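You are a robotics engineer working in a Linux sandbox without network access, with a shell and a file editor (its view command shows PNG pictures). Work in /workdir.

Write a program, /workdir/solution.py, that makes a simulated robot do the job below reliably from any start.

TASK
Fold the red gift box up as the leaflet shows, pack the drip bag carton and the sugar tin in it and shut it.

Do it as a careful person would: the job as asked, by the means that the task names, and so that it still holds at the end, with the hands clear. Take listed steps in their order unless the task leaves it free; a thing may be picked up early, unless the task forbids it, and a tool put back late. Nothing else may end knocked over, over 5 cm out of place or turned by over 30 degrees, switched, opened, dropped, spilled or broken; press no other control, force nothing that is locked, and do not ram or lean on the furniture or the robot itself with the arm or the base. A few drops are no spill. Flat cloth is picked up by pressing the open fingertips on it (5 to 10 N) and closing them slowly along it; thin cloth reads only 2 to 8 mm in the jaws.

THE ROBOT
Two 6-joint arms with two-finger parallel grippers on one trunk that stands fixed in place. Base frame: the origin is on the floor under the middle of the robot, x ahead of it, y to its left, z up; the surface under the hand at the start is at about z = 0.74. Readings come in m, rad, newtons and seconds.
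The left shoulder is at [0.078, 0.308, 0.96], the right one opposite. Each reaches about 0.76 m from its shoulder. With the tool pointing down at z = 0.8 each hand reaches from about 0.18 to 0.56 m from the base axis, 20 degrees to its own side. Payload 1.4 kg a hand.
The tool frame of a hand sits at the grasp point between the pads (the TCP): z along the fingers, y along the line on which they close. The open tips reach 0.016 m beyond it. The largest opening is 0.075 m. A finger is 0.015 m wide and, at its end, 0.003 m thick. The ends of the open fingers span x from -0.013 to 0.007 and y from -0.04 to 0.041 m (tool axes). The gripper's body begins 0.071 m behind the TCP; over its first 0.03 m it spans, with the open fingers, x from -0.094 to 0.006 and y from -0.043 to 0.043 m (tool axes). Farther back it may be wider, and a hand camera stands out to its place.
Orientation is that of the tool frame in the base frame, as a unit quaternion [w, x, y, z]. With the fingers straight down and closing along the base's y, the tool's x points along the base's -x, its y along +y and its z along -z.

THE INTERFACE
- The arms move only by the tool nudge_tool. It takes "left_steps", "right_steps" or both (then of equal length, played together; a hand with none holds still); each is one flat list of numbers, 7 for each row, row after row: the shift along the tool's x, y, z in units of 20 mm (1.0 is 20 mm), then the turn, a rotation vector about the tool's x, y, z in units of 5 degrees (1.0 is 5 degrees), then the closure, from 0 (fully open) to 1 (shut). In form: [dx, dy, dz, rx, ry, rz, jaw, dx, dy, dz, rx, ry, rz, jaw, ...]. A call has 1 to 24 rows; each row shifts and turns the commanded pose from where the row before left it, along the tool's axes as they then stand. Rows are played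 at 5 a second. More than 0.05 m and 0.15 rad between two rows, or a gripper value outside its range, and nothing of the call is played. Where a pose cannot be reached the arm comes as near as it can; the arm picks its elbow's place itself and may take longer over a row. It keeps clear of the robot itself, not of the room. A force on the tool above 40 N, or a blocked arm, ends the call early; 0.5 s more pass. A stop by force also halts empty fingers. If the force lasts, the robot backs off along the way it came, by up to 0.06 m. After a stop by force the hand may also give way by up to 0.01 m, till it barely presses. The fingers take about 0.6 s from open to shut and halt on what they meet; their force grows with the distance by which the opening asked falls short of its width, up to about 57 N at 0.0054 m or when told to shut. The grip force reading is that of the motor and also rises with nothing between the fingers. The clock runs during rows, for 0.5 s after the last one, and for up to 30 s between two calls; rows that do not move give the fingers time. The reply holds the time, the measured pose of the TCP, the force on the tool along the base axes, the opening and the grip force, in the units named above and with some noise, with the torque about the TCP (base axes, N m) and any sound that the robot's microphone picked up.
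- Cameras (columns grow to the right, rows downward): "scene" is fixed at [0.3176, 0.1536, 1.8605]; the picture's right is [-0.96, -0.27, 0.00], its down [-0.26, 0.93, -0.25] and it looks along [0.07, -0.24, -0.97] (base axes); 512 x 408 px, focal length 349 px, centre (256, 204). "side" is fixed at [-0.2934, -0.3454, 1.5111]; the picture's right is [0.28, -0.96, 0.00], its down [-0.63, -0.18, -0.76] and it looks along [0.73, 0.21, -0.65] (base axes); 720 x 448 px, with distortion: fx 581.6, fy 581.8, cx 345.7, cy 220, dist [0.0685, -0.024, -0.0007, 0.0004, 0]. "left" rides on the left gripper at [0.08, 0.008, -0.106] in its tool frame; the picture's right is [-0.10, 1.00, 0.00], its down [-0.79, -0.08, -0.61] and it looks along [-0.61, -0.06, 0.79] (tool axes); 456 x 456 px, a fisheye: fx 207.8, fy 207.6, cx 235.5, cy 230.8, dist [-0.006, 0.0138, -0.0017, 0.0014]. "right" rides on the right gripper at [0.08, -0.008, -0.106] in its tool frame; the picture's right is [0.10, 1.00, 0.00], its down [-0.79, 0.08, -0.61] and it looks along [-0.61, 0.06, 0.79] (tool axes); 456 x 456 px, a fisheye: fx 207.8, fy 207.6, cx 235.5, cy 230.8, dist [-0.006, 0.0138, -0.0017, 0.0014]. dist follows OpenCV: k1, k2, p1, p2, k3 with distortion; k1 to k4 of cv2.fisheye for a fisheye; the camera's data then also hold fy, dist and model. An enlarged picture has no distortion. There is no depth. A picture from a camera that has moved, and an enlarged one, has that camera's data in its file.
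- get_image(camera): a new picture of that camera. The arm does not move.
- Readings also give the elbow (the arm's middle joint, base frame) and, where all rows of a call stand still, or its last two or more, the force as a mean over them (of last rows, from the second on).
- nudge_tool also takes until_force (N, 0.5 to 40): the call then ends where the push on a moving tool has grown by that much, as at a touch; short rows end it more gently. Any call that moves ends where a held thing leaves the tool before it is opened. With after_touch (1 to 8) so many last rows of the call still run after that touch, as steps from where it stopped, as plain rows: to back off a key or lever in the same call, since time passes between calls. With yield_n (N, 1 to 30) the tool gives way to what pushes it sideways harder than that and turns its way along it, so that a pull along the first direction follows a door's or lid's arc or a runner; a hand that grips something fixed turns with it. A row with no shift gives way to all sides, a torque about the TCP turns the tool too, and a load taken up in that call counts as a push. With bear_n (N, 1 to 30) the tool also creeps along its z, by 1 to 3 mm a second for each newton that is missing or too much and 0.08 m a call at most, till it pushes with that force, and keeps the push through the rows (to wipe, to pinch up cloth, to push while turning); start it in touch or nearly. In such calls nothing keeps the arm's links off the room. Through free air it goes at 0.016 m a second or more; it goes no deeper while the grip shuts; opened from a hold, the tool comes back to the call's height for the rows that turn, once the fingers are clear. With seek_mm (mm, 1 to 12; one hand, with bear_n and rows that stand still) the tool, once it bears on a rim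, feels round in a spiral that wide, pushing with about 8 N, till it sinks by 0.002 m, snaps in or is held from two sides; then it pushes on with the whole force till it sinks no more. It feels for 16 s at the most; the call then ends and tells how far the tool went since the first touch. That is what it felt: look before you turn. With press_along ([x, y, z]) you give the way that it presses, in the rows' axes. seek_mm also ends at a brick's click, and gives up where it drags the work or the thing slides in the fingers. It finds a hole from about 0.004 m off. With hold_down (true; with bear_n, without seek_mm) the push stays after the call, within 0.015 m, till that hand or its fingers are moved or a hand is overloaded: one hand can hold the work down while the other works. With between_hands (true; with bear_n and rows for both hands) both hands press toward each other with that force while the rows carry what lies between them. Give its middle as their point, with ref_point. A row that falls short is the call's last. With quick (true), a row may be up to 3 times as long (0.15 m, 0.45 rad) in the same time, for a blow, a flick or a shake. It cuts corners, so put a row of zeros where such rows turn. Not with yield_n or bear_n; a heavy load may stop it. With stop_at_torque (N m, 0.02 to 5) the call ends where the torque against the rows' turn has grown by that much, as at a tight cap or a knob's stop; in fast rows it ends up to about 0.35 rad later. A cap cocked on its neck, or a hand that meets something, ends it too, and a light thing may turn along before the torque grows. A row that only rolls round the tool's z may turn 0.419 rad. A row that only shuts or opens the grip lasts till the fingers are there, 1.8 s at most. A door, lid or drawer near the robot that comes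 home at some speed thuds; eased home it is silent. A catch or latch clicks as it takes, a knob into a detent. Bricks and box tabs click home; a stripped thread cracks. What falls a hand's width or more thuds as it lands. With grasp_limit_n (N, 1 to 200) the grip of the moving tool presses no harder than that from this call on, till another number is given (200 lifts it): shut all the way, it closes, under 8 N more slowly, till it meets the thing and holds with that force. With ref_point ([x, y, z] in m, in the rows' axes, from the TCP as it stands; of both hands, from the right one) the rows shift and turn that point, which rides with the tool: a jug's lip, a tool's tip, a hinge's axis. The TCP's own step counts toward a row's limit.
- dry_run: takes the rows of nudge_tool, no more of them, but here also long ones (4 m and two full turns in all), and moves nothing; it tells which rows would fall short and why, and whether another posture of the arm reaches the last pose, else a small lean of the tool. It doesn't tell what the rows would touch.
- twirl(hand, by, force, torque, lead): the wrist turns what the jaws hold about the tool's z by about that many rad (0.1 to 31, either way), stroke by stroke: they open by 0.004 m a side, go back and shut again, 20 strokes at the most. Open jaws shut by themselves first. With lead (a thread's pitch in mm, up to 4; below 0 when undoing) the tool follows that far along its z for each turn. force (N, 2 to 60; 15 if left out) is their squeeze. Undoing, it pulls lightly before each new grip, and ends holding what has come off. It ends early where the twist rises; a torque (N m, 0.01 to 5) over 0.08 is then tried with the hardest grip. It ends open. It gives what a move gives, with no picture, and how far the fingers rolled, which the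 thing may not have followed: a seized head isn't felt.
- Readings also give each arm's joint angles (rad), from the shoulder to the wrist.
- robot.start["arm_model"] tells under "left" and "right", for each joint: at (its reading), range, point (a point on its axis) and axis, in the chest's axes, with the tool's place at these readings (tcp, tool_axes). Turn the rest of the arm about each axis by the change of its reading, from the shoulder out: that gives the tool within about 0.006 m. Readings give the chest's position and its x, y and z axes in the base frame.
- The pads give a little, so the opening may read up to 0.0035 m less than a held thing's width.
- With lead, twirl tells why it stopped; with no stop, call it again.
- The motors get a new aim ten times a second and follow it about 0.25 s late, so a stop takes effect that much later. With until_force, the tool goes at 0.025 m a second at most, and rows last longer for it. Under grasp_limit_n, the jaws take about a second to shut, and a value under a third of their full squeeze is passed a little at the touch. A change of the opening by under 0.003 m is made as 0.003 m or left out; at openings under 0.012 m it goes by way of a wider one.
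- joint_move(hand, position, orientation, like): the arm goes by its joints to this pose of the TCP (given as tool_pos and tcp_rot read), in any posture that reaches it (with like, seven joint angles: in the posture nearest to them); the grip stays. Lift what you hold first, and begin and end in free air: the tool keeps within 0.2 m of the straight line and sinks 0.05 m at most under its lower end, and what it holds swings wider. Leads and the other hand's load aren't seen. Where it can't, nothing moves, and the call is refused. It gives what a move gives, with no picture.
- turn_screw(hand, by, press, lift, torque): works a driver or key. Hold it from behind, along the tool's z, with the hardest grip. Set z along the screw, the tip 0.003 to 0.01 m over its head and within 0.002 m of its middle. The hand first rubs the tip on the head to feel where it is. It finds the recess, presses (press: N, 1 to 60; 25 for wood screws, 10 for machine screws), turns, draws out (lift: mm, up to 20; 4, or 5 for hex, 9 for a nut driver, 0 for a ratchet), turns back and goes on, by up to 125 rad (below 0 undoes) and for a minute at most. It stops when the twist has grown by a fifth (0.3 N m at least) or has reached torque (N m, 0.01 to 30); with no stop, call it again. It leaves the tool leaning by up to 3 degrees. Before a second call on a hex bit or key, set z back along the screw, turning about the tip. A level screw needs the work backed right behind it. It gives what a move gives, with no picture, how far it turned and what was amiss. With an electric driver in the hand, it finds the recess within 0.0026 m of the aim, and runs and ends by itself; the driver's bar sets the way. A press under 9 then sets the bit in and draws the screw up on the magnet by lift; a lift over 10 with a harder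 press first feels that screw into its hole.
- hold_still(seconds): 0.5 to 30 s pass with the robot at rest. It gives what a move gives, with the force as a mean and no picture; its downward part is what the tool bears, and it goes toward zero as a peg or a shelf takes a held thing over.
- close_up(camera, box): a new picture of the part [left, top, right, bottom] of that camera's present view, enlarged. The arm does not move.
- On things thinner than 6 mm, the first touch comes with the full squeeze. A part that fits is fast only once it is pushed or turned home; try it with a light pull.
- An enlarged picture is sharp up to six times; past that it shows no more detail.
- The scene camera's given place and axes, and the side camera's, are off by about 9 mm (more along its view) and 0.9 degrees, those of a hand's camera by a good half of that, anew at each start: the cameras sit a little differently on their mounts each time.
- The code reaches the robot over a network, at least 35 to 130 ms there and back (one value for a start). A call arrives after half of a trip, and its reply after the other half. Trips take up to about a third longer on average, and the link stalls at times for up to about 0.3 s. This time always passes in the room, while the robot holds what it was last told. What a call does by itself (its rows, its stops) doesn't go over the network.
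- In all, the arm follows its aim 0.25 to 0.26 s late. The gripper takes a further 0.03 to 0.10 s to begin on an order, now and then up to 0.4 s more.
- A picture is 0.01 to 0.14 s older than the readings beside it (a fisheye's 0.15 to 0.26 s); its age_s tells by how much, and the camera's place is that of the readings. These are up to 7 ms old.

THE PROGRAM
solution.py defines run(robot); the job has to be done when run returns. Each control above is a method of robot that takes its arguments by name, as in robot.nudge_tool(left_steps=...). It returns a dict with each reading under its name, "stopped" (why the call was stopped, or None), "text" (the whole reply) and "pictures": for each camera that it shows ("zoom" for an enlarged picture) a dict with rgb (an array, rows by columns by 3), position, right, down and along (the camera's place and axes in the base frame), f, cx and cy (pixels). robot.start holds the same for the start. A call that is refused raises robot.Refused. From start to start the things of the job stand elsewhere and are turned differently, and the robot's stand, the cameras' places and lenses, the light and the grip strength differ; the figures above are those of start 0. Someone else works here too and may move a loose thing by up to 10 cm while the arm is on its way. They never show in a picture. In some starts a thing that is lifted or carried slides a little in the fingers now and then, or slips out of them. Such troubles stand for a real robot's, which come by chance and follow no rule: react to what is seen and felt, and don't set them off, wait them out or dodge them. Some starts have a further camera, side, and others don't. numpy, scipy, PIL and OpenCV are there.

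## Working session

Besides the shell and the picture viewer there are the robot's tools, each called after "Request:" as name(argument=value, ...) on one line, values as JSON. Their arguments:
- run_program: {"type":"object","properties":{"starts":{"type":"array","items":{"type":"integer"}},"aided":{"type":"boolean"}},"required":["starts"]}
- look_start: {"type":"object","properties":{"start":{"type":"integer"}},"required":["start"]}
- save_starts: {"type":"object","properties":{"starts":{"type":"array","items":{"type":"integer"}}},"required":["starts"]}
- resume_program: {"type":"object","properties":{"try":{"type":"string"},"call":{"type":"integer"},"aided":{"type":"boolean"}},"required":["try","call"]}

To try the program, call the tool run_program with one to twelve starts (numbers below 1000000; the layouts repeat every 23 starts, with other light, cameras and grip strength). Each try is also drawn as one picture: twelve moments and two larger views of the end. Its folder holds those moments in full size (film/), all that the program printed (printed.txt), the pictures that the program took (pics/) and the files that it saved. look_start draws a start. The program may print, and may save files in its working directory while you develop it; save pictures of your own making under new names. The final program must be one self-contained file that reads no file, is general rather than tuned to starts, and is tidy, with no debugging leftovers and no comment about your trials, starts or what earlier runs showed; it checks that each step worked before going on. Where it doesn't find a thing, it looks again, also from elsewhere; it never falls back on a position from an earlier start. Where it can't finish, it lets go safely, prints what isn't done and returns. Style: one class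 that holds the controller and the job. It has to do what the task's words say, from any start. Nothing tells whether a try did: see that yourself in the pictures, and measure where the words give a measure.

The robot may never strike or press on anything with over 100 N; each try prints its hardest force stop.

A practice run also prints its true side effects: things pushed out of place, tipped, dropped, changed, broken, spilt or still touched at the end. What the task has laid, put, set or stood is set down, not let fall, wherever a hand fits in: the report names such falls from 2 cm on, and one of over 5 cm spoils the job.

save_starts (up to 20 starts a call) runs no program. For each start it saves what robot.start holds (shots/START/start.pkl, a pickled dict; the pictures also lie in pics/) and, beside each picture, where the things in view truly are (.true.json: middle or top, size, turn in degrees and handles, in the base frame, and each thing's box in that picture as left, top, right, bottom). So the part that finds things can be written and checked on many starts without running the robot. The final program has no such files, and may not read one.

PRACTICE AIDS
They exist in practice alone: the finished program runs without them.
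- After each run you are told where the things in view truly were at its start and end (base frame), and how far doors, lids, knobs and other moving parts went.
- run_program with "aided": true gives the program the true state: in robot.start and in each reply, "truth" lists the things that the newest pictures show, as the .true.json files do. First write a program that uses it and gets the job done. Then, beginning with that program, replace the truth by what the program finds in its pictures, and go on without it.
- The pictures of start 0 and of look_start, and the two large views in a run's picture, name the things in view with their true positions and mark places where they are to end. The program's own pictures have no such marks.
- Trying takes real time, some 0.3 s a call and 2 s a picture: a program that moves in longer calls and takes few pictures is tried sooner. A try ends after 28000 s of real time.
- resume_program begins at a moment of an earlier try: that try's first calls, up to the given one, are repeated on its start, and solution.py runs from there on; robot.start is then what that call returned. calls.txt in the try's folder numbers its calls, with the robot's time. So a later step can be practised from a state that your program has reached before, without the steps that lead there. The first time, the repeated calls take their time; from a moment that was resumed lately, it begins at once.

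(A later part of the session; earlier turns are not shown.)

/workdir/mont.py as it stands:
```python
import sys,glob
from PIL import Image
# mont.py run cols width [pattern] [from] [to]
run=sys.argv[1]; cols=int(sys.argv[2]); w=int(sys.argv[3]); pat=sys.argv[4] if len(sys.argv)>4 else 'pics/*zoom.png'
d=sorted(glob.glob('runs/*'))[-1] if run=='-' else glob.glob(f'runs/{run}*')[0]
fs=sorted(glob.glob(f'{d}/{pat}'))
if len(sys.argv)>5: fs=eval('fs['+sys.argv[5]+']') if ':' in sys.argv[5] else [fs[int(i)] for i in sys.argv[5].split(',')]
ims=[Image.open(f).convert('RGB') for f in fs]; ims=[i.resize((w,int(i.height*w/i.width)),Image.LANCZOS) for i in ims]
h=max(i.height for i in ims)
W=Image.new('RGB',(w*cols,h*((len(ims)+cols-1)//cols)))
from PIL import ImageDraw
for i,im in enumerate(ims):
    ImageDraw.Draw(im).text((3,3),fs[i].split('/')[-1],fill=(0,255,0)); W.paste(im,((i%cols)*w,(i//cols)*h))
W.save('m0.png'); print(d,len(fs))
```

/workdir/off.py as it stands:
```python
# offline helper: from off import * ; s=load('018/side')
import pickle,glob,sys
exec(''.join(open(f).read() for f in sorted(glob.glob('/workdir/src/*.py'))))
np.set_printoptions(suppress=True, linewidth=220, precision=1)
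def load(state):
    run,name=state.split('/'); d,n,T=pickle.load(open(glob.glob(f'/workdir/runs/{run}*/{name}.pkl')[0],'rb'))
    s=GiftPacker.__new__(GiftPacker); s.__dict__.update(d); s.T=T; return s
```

Request:
resume_program(try="048_start1", call=229, aided=true)

```text
start 1: the program ran to its end; ended at 728 s after 17 calls; force stops 0; side effects: gift box is still touched; gift box right side is still touched; gift box right inner is still touched; picture: runs/051_start1/film.png
truly, at the start (base frame, m): red gift box middle [0.446, -0.007, 0.747], turned -59.0 degrees; drip bag carton middle [0.507, 0.315, 0.754], turned -146.0 degrees; red gift box inside top [0.45, -0.005, 0.748], turned -59.0 degrees; sugar tin middle [0.461, -0.354, 0.754], turned -160.0 degrees; red gift box left inner wall middle [0.348, 0.154, 0.747], turned to 0.0 degrees (shut 90.0, open 0.0); red gift box left wall top middle [0.365, 0.127, 0.747], turned to 0.0 degrees (shut 90.0, open 0.0)
truly, at the end (base frame, m): red gift box middle [0.407, 0.005, 0.747], turned -90.0 degrees; drip bag carton middle [0.494, 0.264, 0.754], turned -137.0 degrees; red gift box inside top [0.411, 0.005, 0.748], turned -90.0 degrees; sugar tin middle [0.461, -0.354, 0.754], turned -160.0 degrees; red gift box right wall top middle [0.408, -0.087, 0.806], turned to 78.3 degrees (shut 90.0, open 0.0); red gift box right inner wall middle [0.407, -0.055, 0.807], turned to 14.6 degrees (shut 90.0, open 0.0); red gift box right outer wall middle [0.408, -0.089, 0.776], turned to 88.2 degrees (shut 90.0, open 0.0); red gift box right front ear middle [0.375, -0.084, 0.776], turned to 92.5 degrees (shut 90.0, open 0.0); red gift box left front ear middle [0.375, 0.093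, 0.776], turned to 93.7 degrees (shut 90.0, open 0.0); red gift box right back ear middle [0.437, -0.085, 0.774], turned to 90.6 degrees (shut 90.0, open 0.0); red gift box left back ear middle [0.436, 0.095, 0.774], turned to 90.3 degrees (shut 90.0, open 0.0); red gift box front wall middle [0.351, 0.005, 0.776], turned to 85.7 degrees (shut 90.0, open 0.0); red gift box back wall middle [0.46, 0.005, 0.776], turned to 92.3 degrees (shut 90.0, open 0.0); red gift box left outer wall middle [0.407, 0.128, 0.747], turned to 0.2 degrees (shut 90.0, open 0.0); red gift box right lid wing middle [0.489, -0.099, 0.849], turned to 0.0 degrees (shut 90.0, open 0.0); red gift box left wall top middle [0.407, 0.161, 0.747], turned to -0.0 degrees (shut 90.0, open 0.0)
truly, parts that move: red gift box left inner wall turns from 90 (shut) to 0 (open) degrees: 0 at the start, 0 to 0 on the way, 0 at the end; red gift box left wall top turns from 90 (shut) to 0 (open) degrees: 0 at the start, 0 to 0 on the way, -0 at the end; red gift box right inner wall turns from 90 (shut) to 0 (open) degrees: 5 at the start, 4.7 to 15.8 on the way, 14.6 at the end; red gift box left front ear turns from 90 (shut) to 0 (open) degrees: 93.7 at the start, 93.7 to 93.7 on the way, 93.7 at the end; red gift box right wall top turns from 90 (shut) to 0 (open) degrees: 16.2 at the start, 15.6 to 78.8 on the way, 78.3 at the end; red gift box left back ear turns from 90 (shut) to 0 (open) degrees: 90.3 at the start, 90.3 to 90.3 on the way, 90.3 at the end; red gift box front wall turns from 90 (shut) to 0 (open) degrees: 85.8 at the start, 85.7 to 85.8 on the way, 85.7 at the end; red gift box back wall turns from 90 (shut) to 0 (open) degrees: 92.5 at the start, 92.3 to 92.5 on the way, 92.3 at the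 end
```

```bash
cd /workdir && ./L; python mont.py - 2 520 'pics/*zoom.png' -2:
```

```text
[231] r [177 -8 57] e[-1 -1 5] F[-2 2 -2] o0 RO=38
[232] r [166 -8 49] e[-2 -1 5] F[-2 2 -2] o0 
[233] r [156 -8 60] e[-3 1 6] F[-1 1 0] o15 RO=50
[234] r [143 -8 67] e[-2 2 6] F[-2 1 -2] o30 RO=63
[235] r [128 -8 69] e[-2 3 7] F[-2 1 -2] o44 RO=76 RT=18
[236] r [116 -8 66] e[0 3 5] F[-3 2 -3] o57 RO=86 RT=19
[237] r [108 -8 68] e[-4 0 4] F[-1 0 0] o50 RO=90
[238] r [102 -8 66] e[-2 1 4] F[-3 1 -3] o50 RI=8 RT=26
[239] r [97 -8 63] e[-2 1 4] F[-3 1 -3] o50 RI=12 RT=33
[240] r [93 -8 59] e[-2 1 3] F[-2 0 -3] o50 RI=14 RT=46
[241] r [89 -8 53] e[-1 0 3] F[-2 1 -5] o50 RT=56
[242] r [88 -8 47] e[-2 1 3] F[-1 1 -5] o50 RI=16 RT=69
[243] r [84 -8 46] e[0 1 6] F[-4 3 -11] o37 RI=14 RO=88 RT=79
[244] r [84 -8 42] e[-2 1 12] F[-5 5 -14] o34 
[245] r [86 -8 39] e[-4 1 17] F[-7 7 -18] o31 
runs/051_start1 2
```

View /workdir/m0.png

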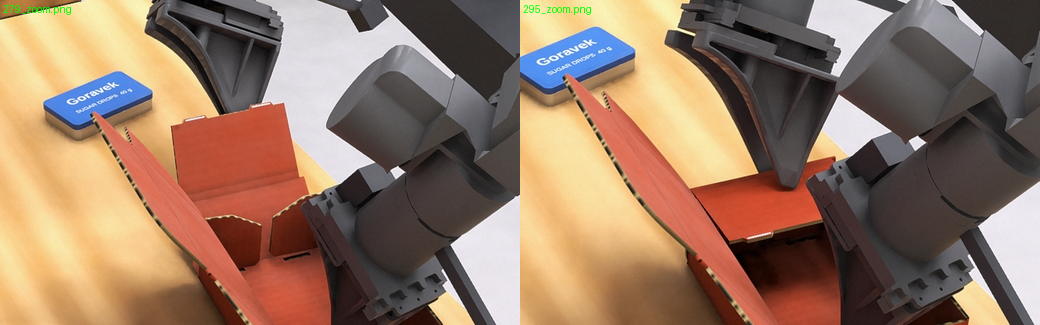

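```bash
cd /workdir && ls src && wc -l src/*.py dev.py chk.py
```

```text
a_base.py
b_arm.py
c_box.py
d_see.py
e_move.py
f_look.py
g_drag.py
h_walls.py
i_sides.py
k_lid.py
   78 src/a_base.py
   86 src/b_arm.py
   85 src/c_box.py
  169 src/d_see.py
  212 src/e_move.py
  112 src/f_look.py
   48 src/g_drag.py
  149 src/h_walls.py
   73 src/i_sides.py
   80 src/k_lid.py
   82 dev.py
   62 chk.py
 1236 total
```

```bash
cd /workdir && cat src/a_base.py src/c_box.py src/e_move.py
```

```text
"""Folds a roll-end gift box from its flat blank, packs two things in it and shuts it.

Lengths are in mm, forces in N and angles in degrees; only joint angles are in rad.
The box frame lies in the middle of the box's floor: X to its right, Y toward the lid, Z up.
"""
import re
from types import SimpleNamespace

import cv2
import numpy as np
from scipy.optimize import least_squares
from scipy.spatial.transform import Rotation

UP = np.array([0., 0., 1.])
NONE = np.zeros(3)


# ---------------------------------------------------------------- geometry

def rot(vector):
    return cv2.Rodrigues(np.asarray(vector, float))[0]


def rotvec(matrix):
    return cv2.Rodrigues(matrix)[0].ravel()


def rx(degrees):
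    return rot([np.radians(degrees), 0, 0])


def ry(degrees):
    return rot([0, np.radians(degrees), 0])


def rz(degrees):
    return rot([0, 0, np.radians(degrees)])


def cos(degrees):
    return np.cos(np.radians(degrees))


def sin(degrees):
    return np.sin(np.radians(degrees))


def wrap(degrees, period=360):
    return (degrees + period / 2) % period - period / 2


def azimuth(vector):
    return np.degrees(np.arctan2(vector[1], vector[0]))


def norm(vector):
    return np.linalg.norm(vector, axis=-1)


def unit(vector):
    return vector / (norm(vector)[..., None] + 1e-12)


def dot(a, b):
    return (a * b).sum(-1)


def cross(a, b):
    return a[..., [1, 2, 0]] * b[..., [2, 0, 1]] - a[..., [2, 0, 1]] * b[..., [1, 2, 0]]


def from_axes(*axes):
    return Rotation.from_matrix(np.array(axes).T).as_matrix()


def tool(camera, toward=0., lean=0.):
    """Fingers down, with the hand's camera at one azimuth and the hand leaning toward another."""
    return rz(toward) @ ry(lean) @ rz(camera + 180 - toward) @ np.diag([-1., 1., -1.])


# ---------------------------------------------------------------- the box

def lay_out_blank():
    """For each panel: its parent, the point of its crease nearest the middle, and its outline."""
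    def mirrored(half):
        return half + [(-x, y) for x, y in half[::-1]]

    ear = [(90, 57.2), (136, 57.2), (140, 61.2), (140, 95), (115, 109), (90, 111)]
    wing = [(82.3, 116), (90, 117), (99, 121), (107, 127), (115, 135), (124, 147), (131.8, 160), (131.8, 193.5),
            (82.3, 211)]
    panels = {
        'floor': (None, (0, 0), mirrored([(93.2, -54), (93.2, 54)])),
        'front': ('floor', (0, -54), mirrored([(90.4, -54), (90.4, -112.6), (11, -112.6), (9, -106), (3.5, -102)])),
        'back': ('floor', (0, 54), mirrored([(90.4, 54), (90.4, 113)])),
        'lid': ('back', (0, 113), mirrored([(82.4, 113), (82.4, 217.7)])),
        'tuck': ('lid', (0, 217.7), mirrored([(77.3, 217.7), (77.3, 248), (75.7, 256.3), (71, 263.3), (64, 268),
                                              (56, 269.6)]))}
    for sign, side in ((-1, 'left'), (1, 'right')):
        for name, parent, crease, outline in (
                ('front ear', 'front', 90, [(x, -y) for x, y in ear]),
                ('back ear', 'back', 90, ear),
                ('wing', 'lid', 82.3, wing),
                ('outer', 'floor', 93.2, [(93.2, -55), (152.6, -55.2), (152.6, 55.2), (93.2, 55)]),
                ('top', f'{side} outer', 152.3, [(152.3, -51.2), (159, -51), (159, 51), (152.3, 51.2)]),
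                ('inner', f'{side} top', 159, [(159, -51), (216.2, -48.2), (216.2, 48.2), (159, 51)])):
            panels[f'{side} {name}'] = (parent, (sign * crease, 0), [(sign * x, y) for x, y in outline])
    return {name: make_panel(*panel) for name, panel in panels.items()}


def make_panel(parent, crease, outline):
    crease, outline = np.array([*crease, 0.]), np.array(outline, np.float32)
    return SimpleNamespace(parent=parent, crease=crease, out=unit(crease), outline=outline,
                           length=(outline @ unit(crease)[:2]).max() - norm(crease))


def sample_outline(outline, spacing=4):
    """Points along a polygon and the outward normal at each."""
    points, normals = [], []
    sense = np.sign(cv2.contourArea(outline, True))
    for a, b in zip(outline, np.roll(outline, -1, 0)):
        count = max(1, int(norm(b - a) / spacing))
        for i in range(count):
            points.append([*(a + (b - a) * (i + .5) / count), 0])
            normals.append(sense * unit(np.array([b[1] - a[1], a[0] - b[0], 0.])))
    return np.array(points), np.array(normals)


def carries(upper, name):
    return name is not None and (name == upper or carries(upper, PANELS[name].parent))


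HALF = 1.5      # half the card's thickness
PANELS = lay_out_blank()
RIMS = {name: sample_outline(panel.outline) for name, panel in PANELS.items()}
OWNER = np.concatenate([[i] * len(RIMS[name][0]) for i, name in enumerate(PANELS)])
CARRIED = {upper: np.array([carries(upper, name) for name in PANELS])[OWNER] for upper in PANELS}


def frames(box):
    """For each panel, the turn and shift that take it from the flat blank to where it is."""
    placed = {'floor': (rz(box['yaw']), np.array([box['x'], box['y'], box['z']]))}
    for name, panel in list(PANELS.items())[1:]:
        R, t = placed[panel.parent]
        folded = R @ rot(cross(panel.out, UP) * np.radians(box[name]))
        placed[name] = folded, t + (R - folded) @ panel.crease
    return placed


def rims(placed):
    """Points along the edges of all panels, with the outward and the face normal at each."""
    parts = [(RIMS[name][0] @ R.T + t, RIMS[name][1] @ R.T, np.tile(R[:, 2], (len(RIMS[name][0]), 1)))
             for name, (R, t) in placed.items()]
    return [np.concatenate(part) for part in zip(*parts)]


def motion(placed, key, points, index):
    """How these rim points move for a unit change in one figure of the box."""
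    if key in ('x', 'y', 'z'):
        return np.tile(np.eye(3)['xyz'.index(key)], (len(points), 1))
    if key == 'yaw':
        return np.radians(cross(UP, points - placed['floor'][1]))
    (R, t), panel = placed[key], PANELS[key]
    return np.radians(cross(R @ cross(panel.out, UP), points - R @ panel.crease - t)) * CARRIED[key][index, None]


class Trouble(Exception):
    """The job cannot go on."""


class Setback(Exception):
    """A step has failed and may be tried again."""


def between(start, end, least=1):
    """Aims (place, turn, opening) that lead from one to another in steps that a row can take."""
    shift, turn = end[0] - start[0], rotvec(start[1].T @ end[1])
    count = max(least, int(max(norm(shift) / 48, norm(turn) / .145)) + 1)
    return [(start[0] + share * shift, start[1] @ rot(share * turn), end[2]) for share in np.arange(1, count + 1) / count]


def level(tracks):
    """Makes the hands' lists of aims equally long."""
    length = max(len(aims) for _, aims in tracks)
    return [(arm, aims + aims[-1:] * (length - len(aims))) for arm, aims in tracks]


def way(p=None, R=None, opening=None, force=NONE, step=30., rest=0):
    """A waypoint of the fingertips: the force they are to exert there, the mm a row, and rows of rest after it."""
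    return SimpleNamespace(p=p, R=R, opening=opening, force=np.asarray(force, float), step=step, rest=rest)


class GiftPacker:
    def __init__(self, robot):
        self.robot = robot
        self.reading = robot.start
        self.left, self.right = self.arms = [self.make_arm('left', 1), self.make_arm('right', -1)]
        self.scene = make_view(robot.start['pictures']['scene'])
        self.scene_errors = np.zeros(6)
        self.box = dict(dict.fromkeys(PANELS, 0.), z=741.5)
        self.sessions = []

    def make_arm(self, name, sign):
        start = self.robot.start
        model, chest = start['arm_model'][name], np.array(start['chest position'])
        turn = from_axes(*model['tool_axes'])
        low, high = np.array(model['range'])[JOINTS].T
        arm = SimpleNamespace(
            name=name, sign=sign, zero=np.array(model['at'])[JOINTS], low=low, high=high, turn=turn,
            points=(np.array(model['point'])[JOINTS] + chest) * 1000, axes=unit(np.array(model['axis'])[JOINTS]),
            tip=(np.array(model['tcp']) + chest) * 1000 + turn @ TIP, errors=np.zeros(len(ERROR_SPREAD)),
            opening=WIDE, sightings=[])
        self.adopt_reading(arm)
        tcp, R = self.read_pose(arm)
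        view = make_view(start['pictures'][name])
        arm.camera, arm.view = (R.T @ (view.p - tcp) - TIP, R.T @ view.R), view
        return arm

    # ------------------------------------------------------------ moving

    def other(self, arm):
        return self.right if arm is self.left else self.left

    def joints(self, arm):
        return np.array(self.reading[f'{arm.name}_joint angles'])[JOINTS]

    def gap(self, arm):
        return self.reading[f'{arm.name}_opening'] * 1000

    def read_pose(self, arm):
        R = Rotation.from_quat(np.roll(self.reading[f'{arm.name}_tcp_rot'], -1)).as_matrix()
        return np.array(self.reading[f'{arm.name}_tool_pos']) * 1000, R

    def command_reading(self, arm):
        """Commands the pose that is read, so that the pose from which the next rows count is known."""
        try:
            self.robot.joint_move(hand=arm.name, position=list(self.reading[f'{arm.name}_tool_pos']),
                                  orientation=list(self.reading[f'{arm.name}_tcp_rot']),
                                  like=list(self.reading[f'{arm.name}_joint angles']))
        except self.robot.Refused as refusal:
            print(f'{arm.name} hand: {refusal}')
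        arm.sent = (*self.read_pose(arm), arm.opening)
        return arm.sent

    def adopt_reading(self, arm):
        arm.aim = self.command_reading(arm)
        arm.order, arm.lag, arm.force = self.joints(arm), np.zeros(6), NONE
        arm.q = arm.order + arm.errors[:6]
        arm.p, arm.R = true_pose(arm, arm.order, arm.errors)

    def push(self, arm):
        """The force that the fingertips exert, from how far the soft joints are held off their orders."""
        q = self.joints(arm)
        A = levers(arm, q) / (STIFFNESS * FRICTION)[:, None]
        return np.linalg.lstsq(A, (arm.order - arm.lag - q) / FRICTION, rcond=None)[0]

    def links(self, arm, force=NONE):
        q = self.joints(arm)
        return q + slack(arm, q, arm.lag, force)

    def felt(self, arm):
        """Where the fingertips truly are."""
        return true_pose(arm, self.links(arm, self.push(arm)), arm.errors)[0]

    def plan(self, arm, point):
        """The aims for one waypoint. Turns are made joint by joint, so that the wrist stays within its range."""
        p0, R0, q0, force0, opening0 = arm.p, arm.R, arm.q, arm.force, arm.opening
        p1 = p0 if point.p is None else np.asarray(point.p, float)
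        R1 = R0 if point.R is None else point.R
        opening1 = opening0 if point.opening is None else point.opening
        turn = rotvec(R1 @ R0.T)
        far = norm(turn) > .8
        q1 = solve(arm, p1, R1)[0] if far else q0
        sweep = abs(q1 - q0).sum() if far else norm(turn)
        count = int(max(norm(p1 - p0) / point.step, sweep / min(.12, point.step / 100),
                        norm(point.force - force0) * 3 / point.step)) + 1
        aims = []
        for share in np.arange(1, count + 1) / count:
            if far and share < 1:
                R = true_pose(arm, q0 + share * (q1 - q0) - arm.errors[:6], arm.errors)[1]
            else:
                R = rot(turn * share) @ R0
            arm.p, arm.R, arm.force = p0 + share * (p1 - p0), R, force0 + share * (point.force - force0)
            arm.opening = opening0 + share * (opening1 - opening0)
            aims += self.order(arm)
        return aims + aims[-1:] * point.rest

    def order(self, arm):
        """Aims for the arm's new target, which is set off by what its force and the joints' friction will take."""
        q = solve(arm, arm.p, arm.R, arm.q)[0]
        arm.lag, arm.q = np.clip(arm.lag + 2 * (q - arm.q), -FRICTION, FRICTION), q
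        motors = q - arm.errors[:6] - slack(arm, q, arm.lag, arm.force)
        arm.order = np.clip(motors + arm.lag + levers(arm, q) @ arm.force / STIFFNESS, arm.low, arm.high)
        tip, R = chain(arm, arm.order)[:2]
        before, arm.aim = arm.aim, (tip - R @ TIP, R, arm.opening)
        return between(before, arm.aim)

    def rows(self, arm, aims):
        rows = []
        for aim in aims:
            (p0, R0, _), (p1, R1, opening), arm.sent = arm.sent, aim, aim
            rows += [*(p1 - p0) @ R0 / 20, *np.degrees(rotvec(R0.T @ R1)) / 5, np.clip(1 - opening / WIDE, 0, 1)]
        return [float(value) for value in rows]

    def play(self, tracks, **options):
        """Plays the aims of one hand or both.

        A call that ends early resets the commands of both arms. After a mere slip or a row that fell a little
        short, the hands go on from where they are.
        """
        tracks, breaks = level(tracks), 0
        while tracks[0][1]:
            self.reading = self.robot.nudge_tool(
                **{f'{arm.name}_steps': self.rows(arm, aims[:24]) for arm, aims in tracks}, **options)
            short = re.search(r'out of reach.*', self.reading['text'])
            why = self.reading['stopped'] or (short and short[0])
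            if not why:
                tracks = [(arm, aims[24:]) for arm, aims in tracks]
                continue
            breaks += 1
            if breaks > 4 or not re.search('left the tool|out of reach', why):
                for arm in self.arms:
                    self.adopt_reading(arm)
                raise Setback(why)
            row = re.search(r'row (\d+)', why)
            rest = {arm.name: aims[int(row[1]) + 1 if row else 1:] for arm, aims in tracks}
            ahead = [rest.get(arm.name) or [arm.aim] for arm in self.arms]
            tracks = level([(arm, between(self.command_reading(arm), aims[0], 4) + aims[1:])
                            for arm, aims in zip(self.arms, ahead)])

    def move(self, arm, *points, **options):
        self.play([(arm, [aim for point in points for aim in self.plan(arm, point)])], **options)

    def move_both(self, *pairs):
        """Moves the hands in step through pairs of waypoints, the left hand's first."""
        tracks = [(arm, []) for arm in self.arms]
        for pair in pairs:
            tracks = level([(arm, aims + self.plan(arm, point)) for (arm, aims), point in zip(tracks, pair)])
        self.play(tracks)

    def wait(self, seconds):
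        for done in np.arange(0, seconds, 30):
            self.reading = self.robot.hold_still(seconds=float(min(30, seconds - done)))

    def rise(self, arm, height):
        """Waypoints that draw a hand back along its fingers, then up to this height over the table."""
        top = self.box['z'] + height
        back = arm.p - arm.R[:, 2] * np.clip(top - arm.p[2], 0, 85)
        return [way(step=15), way(back, step=20), way([*back[:2], max(top, back[2])])]

    def over(self, arm, p, R, opening, height):
        """Waypoints to above a place, crossing at this height over the table."""
        return self.rise(arm, height) + [way([*p[:2], max(p[2], self.box['z'] + height)], R, opening, step=40)]

    def reach(self, arm, p, R, opening=0, height=85):
        """Waypoints that bring the fingertips to a place, at last along the fingers."""
        before = p - 80 * R[:, 2]
        return self.over(arm, before, R, opening, height) + [way(before), way(p, step=15)]

    def park(self, *arms, height=120):
        for arm in arms:
            place = np.array([270, 450 * arm.sign, 1000.])
            if norm(arm.p - place) > 1:
                self.move(arm, *self.over(arm, place, tool(180), WIDE, height))

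    def at(self, x, y, z=0., box=None):
        """A point of the box frame in the base frame."""
        box = box or self.box
        return rz(box['yaw']) @ [x, y, z] + [box['x'], box['y'], box['z']]

    def along(self, x, y, z=0.):
        return rz(self.box['yaw']) @ [x, y, z]

    def hand(self, camera, toward=0., lean=0.):
        """A turn of the hand, by azimuths in the box frame."""
        return rz(self.box['yaw']) @ tool(camera, toward, lean)
```

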